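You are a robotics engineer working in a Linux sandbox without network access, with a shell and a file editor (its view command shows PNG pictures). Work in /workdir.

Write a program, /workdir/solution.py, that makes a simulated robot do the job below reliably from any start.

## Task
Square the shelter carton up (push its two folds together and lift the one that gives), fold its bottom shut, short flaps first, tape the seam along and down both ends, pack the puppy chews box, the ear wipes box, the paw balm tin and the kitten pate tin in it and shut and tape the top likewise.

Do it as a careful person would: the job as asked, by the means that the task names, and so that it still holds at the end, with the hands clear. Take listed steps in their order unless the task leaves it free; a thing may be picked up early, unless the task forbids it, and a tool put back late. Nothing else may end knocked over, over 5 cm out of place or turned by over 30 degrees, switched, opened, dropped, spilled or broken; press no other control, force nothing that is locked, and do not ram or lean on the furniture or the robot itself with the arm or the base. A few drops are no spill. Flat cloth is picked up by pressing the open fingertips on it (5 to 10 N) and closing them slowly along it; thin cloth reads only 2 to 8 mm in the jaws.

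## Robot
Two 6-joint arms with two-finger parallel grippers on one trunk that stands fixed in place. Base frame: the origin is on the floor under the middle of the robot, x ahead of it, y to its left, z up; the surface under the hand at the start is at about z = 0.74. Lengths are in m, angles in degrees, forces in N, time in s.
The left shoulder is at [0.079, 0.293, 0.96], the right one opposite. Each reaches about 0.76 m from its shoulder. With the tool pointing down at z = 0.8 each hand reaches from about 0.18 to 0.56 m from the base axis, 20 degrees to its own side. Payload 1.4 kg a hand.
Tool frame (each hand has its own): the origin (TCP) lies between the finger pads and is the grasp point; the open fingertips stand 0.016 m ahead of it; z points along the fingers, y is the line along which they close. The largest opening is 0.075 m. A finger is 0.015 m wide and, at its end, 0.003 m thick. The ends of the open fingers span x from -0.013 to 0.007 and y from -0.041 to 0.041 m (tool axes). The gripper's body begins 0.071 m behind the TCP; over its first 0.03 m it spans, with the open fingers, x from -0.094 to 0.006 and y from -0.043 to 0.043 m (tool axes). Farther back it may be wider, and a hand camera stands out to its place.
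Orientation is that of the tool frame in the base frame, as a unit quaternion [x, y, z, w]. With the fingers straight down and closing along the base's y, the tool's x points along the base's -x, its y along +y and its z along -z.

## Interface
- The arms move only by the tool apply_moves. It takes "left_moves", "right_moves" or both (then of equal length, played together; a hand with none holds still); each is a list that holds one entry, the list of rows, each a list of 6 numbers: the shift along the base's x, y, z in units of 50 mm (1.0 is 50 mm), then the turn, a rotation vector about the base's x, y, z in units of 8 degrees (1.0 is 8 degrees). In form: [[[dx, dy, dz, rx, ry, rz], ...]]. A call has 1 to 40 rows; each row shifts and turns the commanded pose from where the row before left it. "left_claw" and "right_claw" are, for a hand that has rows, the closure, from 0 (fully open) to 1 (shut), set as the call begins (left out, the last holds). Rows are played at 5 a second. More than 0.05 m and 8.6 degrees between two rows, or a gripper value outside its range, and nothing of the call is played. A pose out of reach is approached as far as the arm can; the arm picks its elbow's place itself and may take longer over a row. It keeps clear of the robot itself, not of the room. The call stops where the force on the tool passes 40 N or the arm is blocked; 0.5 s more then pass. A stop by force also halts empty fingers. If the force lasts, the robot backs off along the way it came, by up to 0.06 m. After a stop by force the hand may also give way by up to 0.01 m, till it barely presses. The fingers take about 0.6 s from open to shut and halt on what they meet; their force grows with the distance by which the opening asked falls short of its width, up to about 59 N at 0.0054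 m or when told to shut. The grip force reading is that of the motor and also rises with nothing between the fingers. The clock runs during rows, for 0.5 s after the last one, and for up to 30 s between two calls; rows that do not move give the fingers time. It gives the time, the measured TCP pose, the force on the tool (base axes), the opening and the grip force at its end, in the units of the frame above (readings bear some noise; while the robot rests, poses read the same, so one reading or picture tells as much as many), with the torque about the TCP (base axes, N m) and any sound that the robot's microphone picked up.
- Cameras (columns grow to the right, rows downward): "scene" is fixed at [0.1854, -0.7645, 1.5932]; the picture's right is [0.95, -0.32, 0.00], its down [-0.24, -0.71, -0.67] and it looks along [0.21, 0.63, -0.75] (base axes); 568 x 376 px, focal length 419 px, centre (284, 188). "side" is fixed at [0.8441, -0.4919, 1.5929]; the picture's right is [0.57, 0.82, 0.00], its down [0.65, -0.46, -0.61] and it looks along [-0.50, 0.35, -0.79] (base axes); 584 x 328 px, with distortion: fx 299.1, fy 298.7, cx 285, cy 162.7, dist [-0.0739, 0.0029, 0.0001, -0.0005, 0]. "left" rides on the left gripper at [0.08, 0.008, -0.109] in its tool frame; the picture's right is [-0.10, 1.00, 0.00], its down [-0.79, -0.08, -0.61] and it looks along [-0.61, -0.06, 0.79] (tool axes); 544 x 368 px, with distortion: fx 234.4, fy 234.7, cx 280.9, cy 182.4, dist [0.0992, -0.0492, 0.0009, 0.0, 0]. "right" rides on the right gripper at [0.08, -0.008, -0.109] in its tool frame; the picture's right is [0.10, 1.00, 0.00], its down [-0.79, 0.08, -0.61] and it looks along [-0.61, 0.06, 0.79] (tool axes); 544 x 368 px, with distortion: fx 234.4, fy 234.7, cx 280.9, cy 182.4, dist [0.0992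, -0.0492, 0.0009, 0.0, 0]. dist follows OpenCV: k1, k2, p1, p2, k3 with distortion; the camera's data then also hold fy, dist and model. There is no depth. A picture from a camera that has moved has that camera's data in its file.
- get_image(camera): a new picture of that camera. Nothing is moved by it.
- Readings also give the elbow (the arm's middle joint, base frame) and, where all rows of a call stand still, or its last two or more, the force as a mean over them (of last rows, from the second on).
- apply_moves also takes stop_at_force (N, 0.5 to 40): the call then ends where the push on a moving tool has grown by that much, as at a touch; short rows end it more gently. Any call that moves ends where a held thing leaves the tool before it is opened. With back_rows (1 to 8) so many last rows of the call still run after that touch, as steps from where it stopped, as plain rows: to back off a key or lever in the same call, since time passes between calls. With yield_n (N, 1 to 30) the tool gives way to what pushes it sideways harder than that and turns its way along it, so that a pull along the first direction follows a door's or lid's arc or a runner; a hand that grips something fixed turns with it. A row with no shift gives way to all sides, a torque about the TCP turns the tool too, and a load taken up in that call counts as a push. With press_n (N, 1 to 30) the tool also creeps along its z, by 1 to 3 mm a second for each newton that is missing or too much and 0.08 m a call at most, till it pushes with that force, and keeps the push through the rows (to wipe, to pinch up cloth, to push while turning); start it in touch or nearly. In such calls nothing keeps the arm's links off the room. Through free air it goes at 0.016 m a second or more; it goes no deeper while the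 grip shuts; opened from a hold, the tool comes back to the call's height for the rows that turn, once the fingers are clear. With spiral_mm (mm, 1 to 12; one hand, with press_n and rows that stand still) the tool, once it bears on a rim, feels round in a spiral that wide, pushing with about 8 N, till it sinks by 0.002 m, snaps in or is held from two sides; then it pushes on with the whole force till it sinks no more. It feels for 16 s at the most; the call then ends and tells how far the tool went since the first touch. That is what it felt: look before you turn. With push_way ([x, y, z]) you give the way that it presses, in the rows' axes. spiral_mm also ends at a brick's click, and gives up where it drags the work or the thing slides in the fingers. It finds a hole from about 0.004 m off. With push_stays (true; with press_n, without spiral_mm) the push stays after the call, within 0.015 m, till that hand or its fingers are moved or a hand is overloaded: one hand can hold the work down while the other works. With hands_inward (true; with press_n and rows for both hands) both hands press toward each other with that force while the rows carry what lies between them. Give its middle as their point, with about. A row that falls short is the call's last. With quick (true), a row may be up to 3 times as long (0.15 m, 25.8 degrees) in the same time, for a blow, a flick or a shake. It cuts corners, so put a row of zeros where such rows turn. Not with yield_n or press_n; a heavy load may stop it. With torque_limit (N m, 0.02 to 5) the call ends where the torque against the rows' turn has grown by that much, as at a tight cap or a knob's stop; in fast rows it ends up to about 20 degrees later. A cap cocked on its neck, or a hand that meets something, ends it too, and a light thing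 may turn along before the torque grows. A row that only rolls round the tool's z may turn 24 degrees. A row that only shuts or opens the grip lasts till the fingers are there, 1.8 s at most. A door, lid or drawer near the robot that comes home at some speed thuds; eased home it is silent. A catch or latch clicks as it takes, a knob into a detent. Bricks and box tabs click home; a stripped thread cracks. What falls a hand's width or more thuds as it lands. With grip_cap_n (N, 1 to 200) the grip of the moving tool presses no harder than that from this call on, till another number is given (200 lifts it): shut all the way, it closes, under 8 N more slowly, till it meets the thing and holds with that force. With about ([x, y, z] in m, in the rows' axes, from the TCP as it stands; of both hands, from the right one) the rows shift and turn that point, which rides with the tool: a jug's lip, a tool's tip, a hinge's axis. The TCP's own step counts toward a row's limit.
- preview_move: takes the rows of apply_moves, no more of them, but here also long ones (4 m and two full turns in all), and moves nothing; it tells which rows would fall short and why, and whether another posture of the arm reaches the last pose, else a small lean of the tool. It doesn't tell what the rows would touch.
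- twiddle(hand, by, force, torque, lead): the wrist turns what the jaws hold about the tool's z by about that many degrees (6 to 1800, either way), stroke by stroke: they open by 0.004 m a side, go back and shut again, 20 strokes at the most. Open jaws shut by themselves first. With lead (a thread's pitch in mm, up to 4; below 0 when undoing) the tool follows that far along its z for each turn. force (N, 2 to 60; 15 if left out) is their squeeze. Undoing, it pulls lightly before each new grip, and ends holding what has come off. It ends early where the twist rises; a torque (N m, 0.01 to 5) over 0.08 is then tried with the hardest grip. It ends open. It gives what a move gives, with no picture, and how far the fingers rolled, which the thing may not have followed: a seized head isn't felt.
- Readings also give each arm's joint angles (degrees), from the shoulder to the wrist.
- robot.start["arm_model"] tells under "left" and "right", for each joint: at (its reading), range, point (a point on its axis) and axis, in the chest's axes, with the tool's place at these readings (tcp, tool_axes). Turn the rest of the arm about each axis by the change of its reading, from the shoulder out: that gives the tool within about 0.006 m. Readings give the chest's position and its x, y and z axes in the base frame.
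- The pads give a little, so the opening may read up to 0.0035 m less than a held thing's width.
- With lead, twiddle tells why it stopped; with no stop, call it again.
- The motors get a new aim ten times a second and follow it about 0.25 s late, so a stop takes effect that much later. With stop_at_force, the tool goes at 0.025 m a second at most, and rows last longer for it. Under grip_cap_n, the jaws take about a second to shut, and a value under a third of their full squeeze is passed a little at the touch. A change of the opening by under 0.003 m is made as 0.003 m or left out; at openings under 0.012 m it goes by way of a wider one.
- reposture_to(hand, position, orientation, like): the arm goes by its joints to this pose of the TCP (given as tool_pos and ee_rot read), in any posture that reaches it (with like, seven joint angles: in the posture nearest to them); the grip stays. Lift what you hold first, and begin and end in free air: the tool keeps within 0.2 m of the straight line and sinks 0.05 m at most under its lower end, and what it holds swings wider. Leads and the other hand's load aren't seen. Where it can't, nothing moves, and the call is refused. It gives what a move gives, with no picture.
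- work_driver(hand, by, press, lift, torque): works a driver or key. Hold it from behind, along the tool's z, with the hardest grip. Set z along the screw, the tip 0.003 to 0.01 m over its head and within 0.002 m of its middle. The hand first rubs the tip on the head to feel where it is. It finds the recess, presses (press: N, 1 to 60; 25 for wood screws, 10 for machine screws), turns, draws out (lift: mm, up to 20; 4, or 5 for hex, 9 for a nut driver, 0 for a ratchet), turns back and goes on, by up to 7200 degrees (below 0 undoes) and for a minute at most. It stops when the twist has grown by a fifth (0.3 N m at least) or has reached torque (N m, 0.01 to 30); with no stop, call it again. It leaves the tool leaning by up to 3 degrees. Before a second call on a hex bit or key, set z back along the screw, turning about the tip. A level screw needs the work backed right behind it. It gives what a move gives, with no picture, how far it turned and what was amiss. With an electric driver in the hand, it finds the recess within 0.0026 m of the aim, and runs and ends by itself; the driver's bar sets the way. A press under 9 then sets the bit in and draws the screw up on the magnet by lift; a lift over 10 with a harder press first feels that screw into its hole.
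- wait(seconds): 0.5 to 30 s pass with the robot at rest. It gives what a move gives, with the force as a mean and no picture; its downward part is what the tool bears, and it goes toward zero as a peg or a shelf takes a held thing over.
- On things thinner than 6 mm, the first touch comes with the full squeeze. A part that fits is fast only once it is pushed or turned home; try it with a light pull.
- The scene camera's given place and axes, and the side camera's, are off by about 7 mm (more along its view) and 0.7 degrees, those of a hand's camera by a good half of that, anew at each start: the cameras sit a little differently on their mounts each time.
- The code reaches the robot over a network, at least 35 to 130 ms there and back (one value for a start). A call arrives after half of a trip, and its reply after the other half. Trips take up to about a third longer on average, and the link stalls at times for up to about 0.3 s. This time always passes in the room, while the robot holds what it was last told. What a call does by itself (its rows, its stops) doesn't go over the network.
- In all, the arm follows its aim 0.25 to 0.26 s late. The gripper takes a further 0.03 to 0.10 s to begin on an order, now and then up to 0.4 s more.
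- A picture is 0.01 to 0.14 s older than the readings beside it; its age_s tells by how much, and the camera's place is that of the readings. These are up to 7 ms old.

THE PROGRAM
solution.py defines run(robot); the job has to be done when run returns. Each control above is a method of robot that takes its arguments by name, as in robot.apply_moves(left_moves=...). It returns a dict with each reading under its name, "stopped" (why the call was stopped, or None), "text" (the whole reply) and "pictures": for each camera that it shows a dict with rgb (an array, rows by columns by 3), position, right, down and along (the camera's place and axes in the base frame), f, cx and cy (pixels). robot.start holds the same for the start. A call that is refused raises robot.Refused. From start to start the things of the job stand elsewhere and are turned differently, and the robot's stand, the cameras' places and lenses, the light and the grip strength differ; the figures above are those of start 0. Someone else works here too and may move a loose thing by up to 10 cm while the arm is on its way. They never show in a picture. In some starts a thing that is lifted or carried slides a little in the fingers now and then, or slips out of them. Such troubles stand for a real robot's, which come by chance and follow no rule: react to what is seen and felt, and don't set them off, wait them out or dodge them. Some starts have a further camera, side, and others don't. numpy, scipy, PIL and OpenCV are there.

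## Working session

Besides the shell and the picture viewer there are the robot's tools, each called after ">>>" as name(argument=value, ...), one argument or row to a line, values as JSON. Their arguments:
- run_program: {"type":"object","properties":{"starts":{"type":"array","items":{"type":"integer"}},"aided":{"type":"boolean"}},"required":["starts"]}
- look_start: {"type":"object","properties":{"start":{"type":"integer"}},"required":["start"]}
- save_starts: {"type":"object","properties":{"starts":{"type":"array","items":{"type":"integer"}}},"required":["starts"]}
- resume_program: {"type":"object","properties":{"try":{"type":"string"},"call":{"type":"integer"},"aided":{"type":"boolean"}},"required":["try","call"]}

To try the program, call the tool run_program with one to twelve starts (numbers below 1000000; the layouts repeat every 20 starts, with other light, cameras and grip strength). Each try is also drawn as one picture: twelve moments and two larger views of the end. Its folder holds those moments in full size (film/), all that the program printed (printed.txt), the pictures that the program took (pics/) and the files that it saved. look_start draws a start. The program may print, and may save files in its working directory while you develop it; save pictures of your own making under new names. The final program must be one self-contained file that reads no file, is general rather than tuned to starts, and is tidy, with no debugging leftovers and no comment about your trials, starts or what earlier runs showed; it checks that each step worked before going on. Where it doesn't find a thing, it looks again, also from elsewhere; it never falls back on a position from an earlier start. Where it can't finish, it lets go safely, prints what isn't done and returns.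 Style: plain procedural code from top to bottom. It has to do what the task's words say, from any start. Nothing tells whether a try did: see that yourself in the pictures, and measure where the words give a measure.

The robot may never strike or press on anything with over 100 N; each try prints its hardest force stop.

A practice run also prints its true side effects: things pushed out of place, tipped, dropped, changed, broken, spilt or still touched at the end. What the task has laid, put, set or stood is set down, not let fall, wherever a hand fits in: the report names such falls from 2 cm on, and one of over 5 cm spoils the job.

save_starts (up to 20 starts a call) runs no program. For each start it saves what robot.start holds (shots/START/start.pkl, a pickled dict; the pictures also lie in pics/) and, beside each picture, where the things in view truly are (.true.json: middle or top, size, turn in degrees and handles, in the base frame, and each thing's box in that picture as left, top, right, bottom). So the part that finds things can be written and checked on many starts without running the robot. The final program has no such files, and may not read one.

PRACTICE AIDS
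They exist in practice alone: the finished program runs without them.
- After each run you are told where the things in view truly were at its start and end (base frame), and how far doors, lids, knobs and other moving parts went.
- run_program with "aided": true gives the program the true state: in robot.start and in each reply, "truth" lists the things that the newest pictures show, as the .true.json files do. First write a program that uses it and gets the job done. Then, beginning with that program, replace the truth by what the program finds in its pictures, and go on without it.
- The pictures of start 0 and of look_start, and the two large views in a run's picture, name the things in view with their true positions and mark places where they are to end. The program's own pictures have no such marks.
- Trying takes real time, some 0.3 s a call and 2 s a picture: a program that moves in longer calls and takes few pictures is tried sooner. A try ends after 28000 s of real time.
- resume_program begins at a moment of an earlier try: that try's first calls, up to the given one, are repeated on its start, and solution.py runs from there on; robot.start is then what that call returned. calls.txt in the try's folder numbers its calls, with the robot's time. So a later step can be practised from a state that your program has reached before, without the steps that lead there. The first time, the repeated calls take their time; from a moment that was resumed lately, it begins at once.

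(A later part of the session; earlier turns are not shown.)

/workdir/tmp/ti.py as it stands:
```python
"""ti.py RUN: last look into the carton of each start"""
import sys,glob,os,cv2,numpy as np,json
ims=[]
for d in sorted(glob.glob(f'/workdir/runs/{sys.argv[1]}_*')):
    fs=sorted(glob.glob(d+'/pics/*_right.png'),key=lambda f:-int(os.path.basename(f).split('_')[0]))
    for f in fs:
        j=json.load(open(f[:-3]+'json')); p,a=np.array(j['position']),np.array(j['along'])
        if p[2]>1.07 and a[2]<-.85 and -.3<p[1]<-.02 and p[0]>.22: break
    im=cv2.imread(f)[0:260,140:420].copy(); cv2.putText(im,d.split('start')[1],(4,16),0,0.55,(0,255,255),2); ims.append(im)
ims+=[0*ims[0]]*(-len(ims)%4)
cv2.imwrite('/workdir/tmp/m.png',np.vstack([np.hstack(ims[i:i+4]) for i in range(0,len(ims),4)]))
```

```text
truly, at the start (base frame, m): shelter carton middle [0.333, -0.142, 0.742], turned -89.0 degrees; puppy chews box middle [0.199, 0.058, 0.757], turned 163.0 degrees; shelter carton inside top [0.288, -0.143, 0.818], turned -89.0 degrees; ear wipes box middle [0.359, 0.176, 0.753], turned 116.0 degrees; paw balm tin middle [0.311, 0.051, 0.755], turned -9.0 degrees; kitten pate tin middle [0.407, 0.045, 0.757], turned -16.0 degrees; shelter carton back wall middle [0.336, -0.292, 0.751], turned to 178.0 degrees (shut 90.0, open 0.0); shelter carton back top flap middle [0.425, -0.29, 0.751], turned to 0.0 degrees (shut 90.0, open 0.0); shelter carton right wall middle [0.336, -0.327, 0.744], turned to 2.0 degrees (shut 90.0, open 0.0); shelter carton front top flap middle [0.422, -0.141, 0.742], turned to 0.0 degrees (shut 90.0, open 0.0); shelter carton left wall middle [0.332, -0.107, 0.748], turned to 2.0 degrees (shut 90.0, open 0.0); shelter carton back bottom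 flap middle [0.247, -0.294, 0.751], turned to 0.0 degrees (shut 90.0, open 0.0); shelter carton left top flap middle [0.417, -0.106, 0.748], turned to 0.0 degrees (shut 90.0, open 0.0); shelter carton front bottom flap middle [0.244, -0.144, 0.742], turned to 0.0 degrees (shut 90.0, open 0.0); shelter carton right bottom flap middle [0.251, -0.329, 0.744], turned to -0.0 degrees (shut 90.0, open 0.0); shelter carton left bottom flap middle [0.247, -0.109, 0.748], turned to 0.0 degrees (shut 90.0, open 0.0)
truly, at the end (base frame, m): shelter carton middle [0.426, -0.167, 0.792], turned -60.0 degrees; puppy chews box middle [0.369, -0.148, 0.764], turned -144.0 degrees; shelter carton inside top [0.36, -0.206, 0.748], turned -60.0 degrees; ear wipes box middle [0.415, -0.223, 0.76], turned 32.0 degrees; paw balm tin middle [0.316, -0.2, 0.761], turned -38.0 degrees; shelter carton left top flap middle [0.324, -0.143, 0.839], turned to 90.0 degrees (shut 90.0, open 0.0); shelter carton left wall middle [0.304, -0.111, 0.792], turned to 89.1 degrees (shut 90.0, open 0.0); shelter carton back top flap middle [0.328, -0.227, 0.843], turned to 90.3 degrees (shut 90.0, open 0.0); shelter carton front top flap middle [0.393, -0.187, 0.843], turned to 90.3 degrees (shut 90.0, open 0.0); shelter carton left bottom flap middle [0.324, -0.143, 0.745], turned to 89.7 degrees (shut 90.0, open 0.0); shelter carton back wall middle [0.295, -0.247, 0.792], turned to 90.9 degrees (shut 90.0, open 0.0); shelter carton back bottom flap middle [0.328, -0.227, 0.742], turned to 90.0 degrees (shut 90.0, open 0.0); shelter carton front bottom flap middle [0.393, -0.187, 0.742], turned to 90.0 degrees (shut 90.0, open 0.0); shelter carton right wall middle [0.417, -0.304, 0.792], turned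 to 89.1 degrees (shut 90.0, open 0.0); red tape gun middle [0.341, -0.487, 0.769], turned 19.0 degrees; wiring chart middle [0.61, -0.052, 0.873], turned 91.0 degrees
truly, parts that move: shelter carton back wall turns from 90 (shut) to 0 (open) degrees: 178 at the start, 45 to 178 on the way, 90.9 at the end; shelter carton back top flap turns from 90 (shut) to 0 (open) degrees: 0 at the start, 0 to 90.3 on the way, 90.3 at the end; shelter carton right wall turns from 90 (shut) to 0 (open) degrees: 2 at the start, 2 to 135 on the way, 89.1 at the end; shelter carton front top flap turns from 90 (shut) to 0 (open) degrees: 0 at the start, 0 to 90.3 on the way, 90.3 at the end; shelter carton left wall turns from 90 (shut) to 0 (open) degrees: 2 at the start, 2 to 135 on the way, 89.1 at the end; shelter carton back bottom flap turns from 90 (shut) to 0 (open) degrees: 0 at the start, 0 to 90.3 on the way, 90 at the end; shelter carton left top flap turns from 90 (shut) to 0 (open) degrees: 0 at the start, -4.2 to 138.6 on the way, 90 at the end; shelter carton front bottom flap turns from 90 (shut) to 0 (open) degrees: 0 at the start, 0 to 90.4 on the way, 90 at the end
```

```bash
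cd /workdir && cat runs/110_*/printed.txt | wc -c; python3 tmp/tq.py 110 712 713 714 715 716 717 && cp tmp/m.png tmp/m1.png && python3 tmp/tq.py 110 718 719 724 726 727 728 && cp tmp/m.png tmp/m2.png; python3 tmp/ti.py 110; python3 - <<'E'
import glob,os
for d in sorted(glob.glob('/workdir/runs/110_*')):
    fs=sorted((int(os.path.basename(f).split('_')[0]),os.path.basename(f).split('_')[1][0]) for f in glob.glob(d+'/pics/*.png'))[22:]
    s=''.join((' |TAPE| ' if b[0]-a[0]>32 else ' ~' if b[0]-a[0]>11 else '.' if b[0]-a[0]>6 else '')+b[1] for a,b in zip(fs,fs[1:]))
    print(d[-3:],s)
E
```

```text
0
712 llr ~lrssrlssrlss ~lrss ~rlsslrss.rlss ~lrsr.sll |TAPE| rlsrs ~rlss ~rlsrrl.sr.rrll.sr.rrlllll.sr.rrrl.slrsrrsr.rs.rlssrlss ~lrsr.sll |TAPE| rlsrr.r
713 llr ~lrssrlss ~lrss ~rlssrlss.rlss ~lrsr.sll |TAPE| rlsrs ~lrss ~rlsrrsr ~rrll.slrsrrr.rrlsr.rlsrrrrrrllssrrrrl.sr.rll.sr.rs.lrsslrss ~lrsr.sll |TAPE| rlsrr.r
714 llr ~l.lrssrlss ~lrss ~rlssrlss.rlss ~lrsr.sll |TAPE| rlsrs ~rlss ~rlsrll.sr.rrll.sr.rrlsr.rrll.sr.rs.rlssrlss ~lrsr.sll |TAPE| rlsrr.r
715 llr ~l.lrssrlss ~lrss ~lrsslrss.rlss ~lrsr.sll |TAPE| rlsrs ~lrss ~rlsrllll.sr.rrll.sr.rrlsr.rrrrrsr.rs.lrssrlss ~lrsr.sll |TAPE| rlsrr.r
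716 llr ~lrssrlss ~lrss ~lrsslrss.lrss ~lrsr.sll |TAPE| rlsrs ~lrss ~rlsrll.sr.rlsrlllrlllsr.rlsrrllrllll.sr.rll.sr.rrll.sr.rrll.sr.rs.lrsslrss ~lrsr.sll |TAPE| rlsrr.r
717 llr ~lrssrlssrlss ~lrss ~lrssrlss.rlss ~lrsr.sll |TAPE| rlsrs ~rlss ~rlss ~rlsrll.sr.rrll.sr.rrll.sr.rrll.sr.rs.rlssrlss ~lrsr.sll |TAPE| rlsrr.r
718 llr ~l.lrssrlss ~lrss ~rlsslrss.lrss ~lrsr.sll |TAPE| rlsrs ~rlsrlss ~rlsrll.sr.rrrrsr.rrlsr.rrlsr.rs.rlssrlss ~rlsr.sll |TAPE| rlsrr.r
719 llr ~l ~rrrr ~r ~rls.srlss ~lrss ~rlssrlsslrss ~lrsr.sll |TAPE| rlsrs ~lrss ~rlsrrrrr.sr.rll.srrrl.sr.rrlsr.rrlsr.rs.rlssrlss ~rlsr.sll |TAPE| rlsrr.r
724 llr ~r ~l.rlssrlss ~lrss ~lrsslrsslrss ~lrsr.sll |TAPE| rlsrs ~lrss ~lrsrrsr.rrll.lrsrrllrlllsr.rlslrsrlsr.rrll.sr.rlsrrrrrrrrsr ~s.lrsslrss ~lrsr.sll |TAPE| rlsrr.r
726 llr ~r.rlssrlssrlsrls ~lrsrlss ~lrss ~lrsslrsslrss ~lrsr.sll |TAPE| rlsrs ~lrss ~lrss ~lrsrll.sr.rrll.lrsrrrrrrrrr.sr.rll.slrsrrsr.rrlsr.rs.lrsslrss ~lrsr.lrsrrrs ~r.sll |TAPE| rlsrr.r
727 llr ~l.lrssrlssrlss ~lrsrlss ~rlsrlssrlss.rlss ~rlssrlss ~lrsr.sll |TAPE| rlsrs ~rlss ~rlsrlsr.rrll.sr.rrll.lrsrlllrllll.lllrlllsr.rrl.sr.rslrssrlss.rlssrlss ~lrsr.sll |TAPE| rlsrr.r
728 llr ~ll.lrssrlssrlss ~lrsrlss ~rlsslrss.rlss ~lrsr.sll |TAPE| rlsrs ~rlss ~rlss ~rlsrll.sr.rrlslrsrlsr.rrlslrsrlsr.rrlsr.rs.rlssrlss ~rlss ~rlsr.sll |TAPE| rlsrr.r
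```

View /workdir/tmp/m1.png

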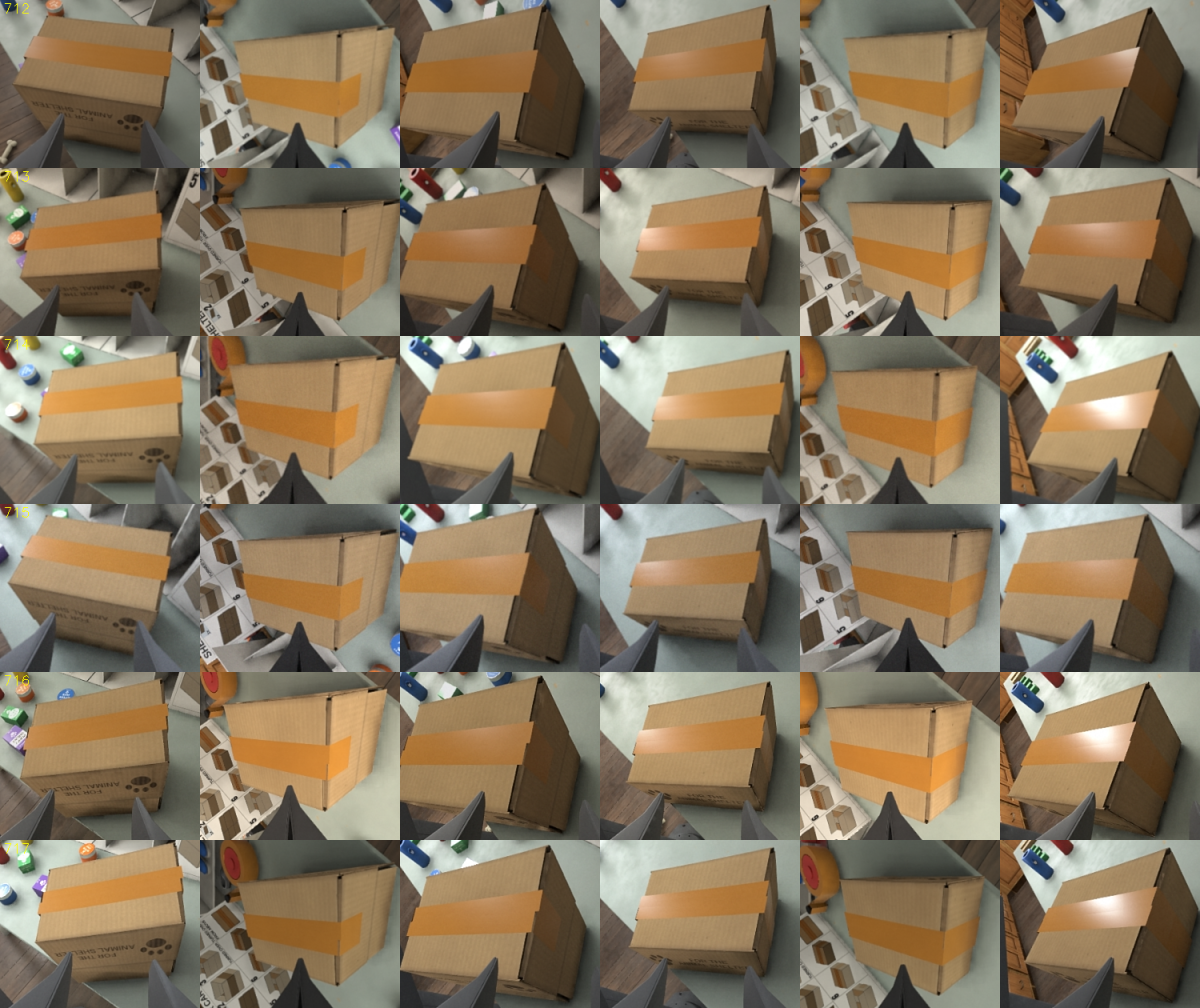

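View /workdir/tmp/m2.png

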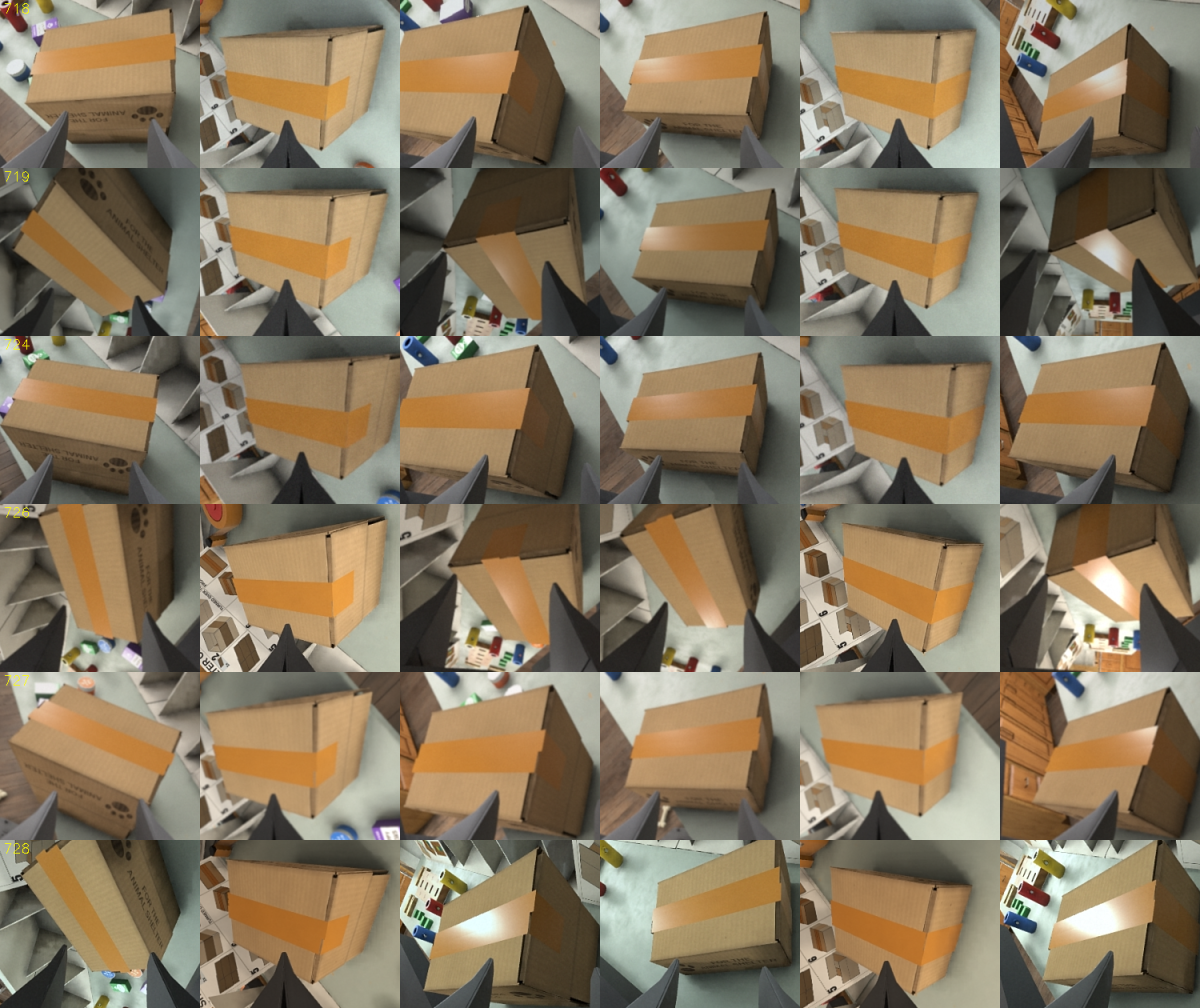

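View /workdir/tmp/m.png

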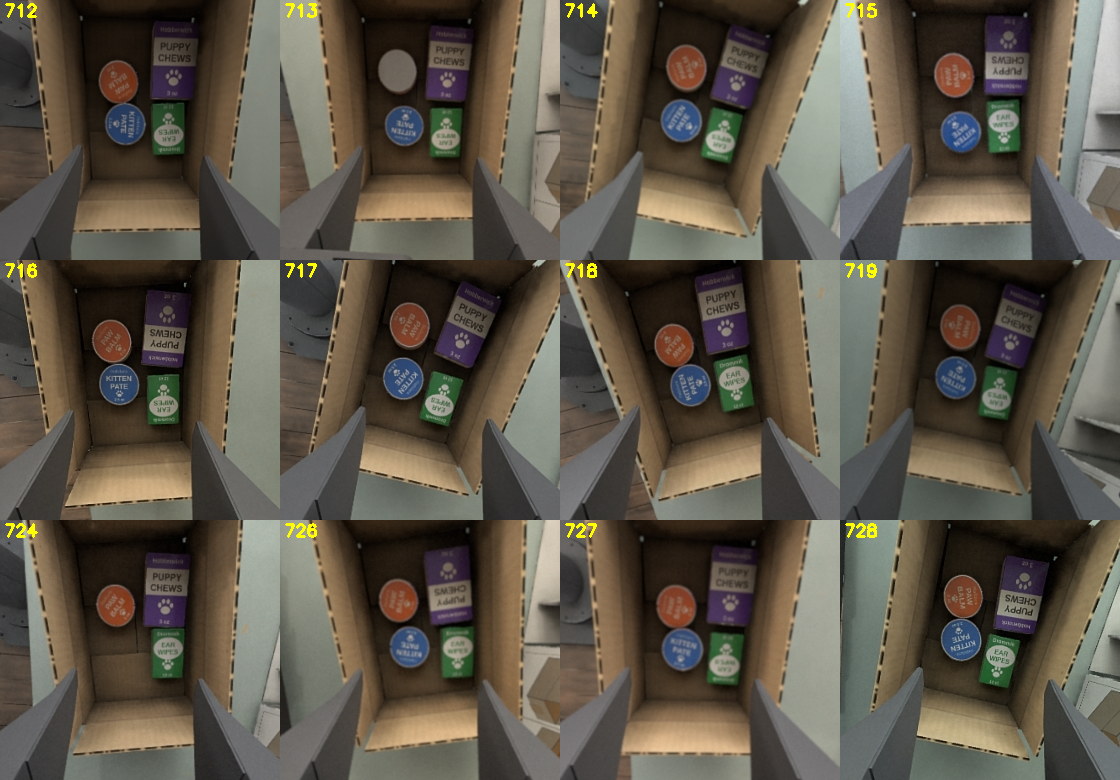

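```bash
cd /workdir && cmp solution.py bak/final_21.py && cmp solution.py runs/110_start712/solution.py && echo same && python3 - <<'E'
import glob,os,cv2,numpy as np
want=[('726','lrsrrrsr',(2,4),-1),('726','lrsrrrrrrrrr',(2,4),0),('716','srrlsrlllr',(0,4),0),('724','lllrsrrllr',(1,6),0),('727','lllrsrlllr',(1,6),0),('713','rlsrrrrrrll',(2,4),0),('712','rrlllll',(3,4),0),('715','rllllsr',(2,3),0),('719','lrrrrr',(1,3),0)]
ims=[]
for s,pat,ks,w in want:
    fs=sorted(glob.glob(f'/workdir/runs/110_start{s}/pics/*.png'),key=lambda f:int(os.path.basename(f).split('_')[0]))[22:]
    t=''.join(os.path.basename(f).split('_')[1][0] for f in fs); i=t.rfind(pat) if w else t.find(pat)
    for k in ks:
        f=fs[i+k]; im=cv2.imread(f); im=im[60:376,60:480] if 'scene' in f else im[0:250,110:443]
        im=cv2.resize(im,(213,160),interpolation=cv2.INTER_AREA); cv2.putText(im,s+' '+os.path.basename(f)[:5],(3,14),0,.45,(0,255,255),1); ims.append(im)
cv2.imwrite('/workdir/tmp/m.png',np.vstack([np.hstack(ims[i:i+6]) for i in range(0,18,6)]))
E
```

```text
same
```

View /workdir/tmp/m.png

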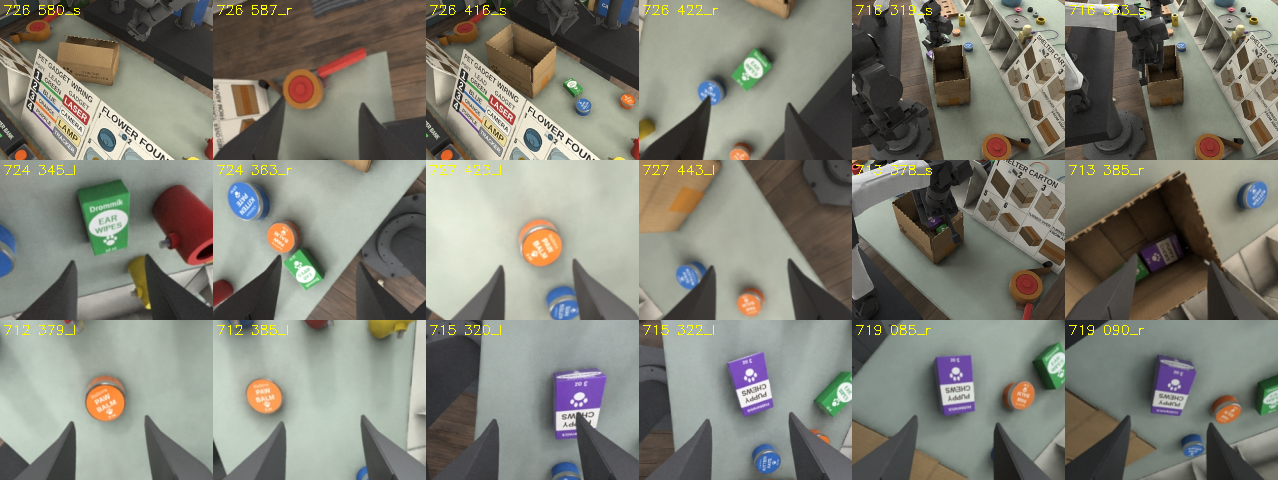

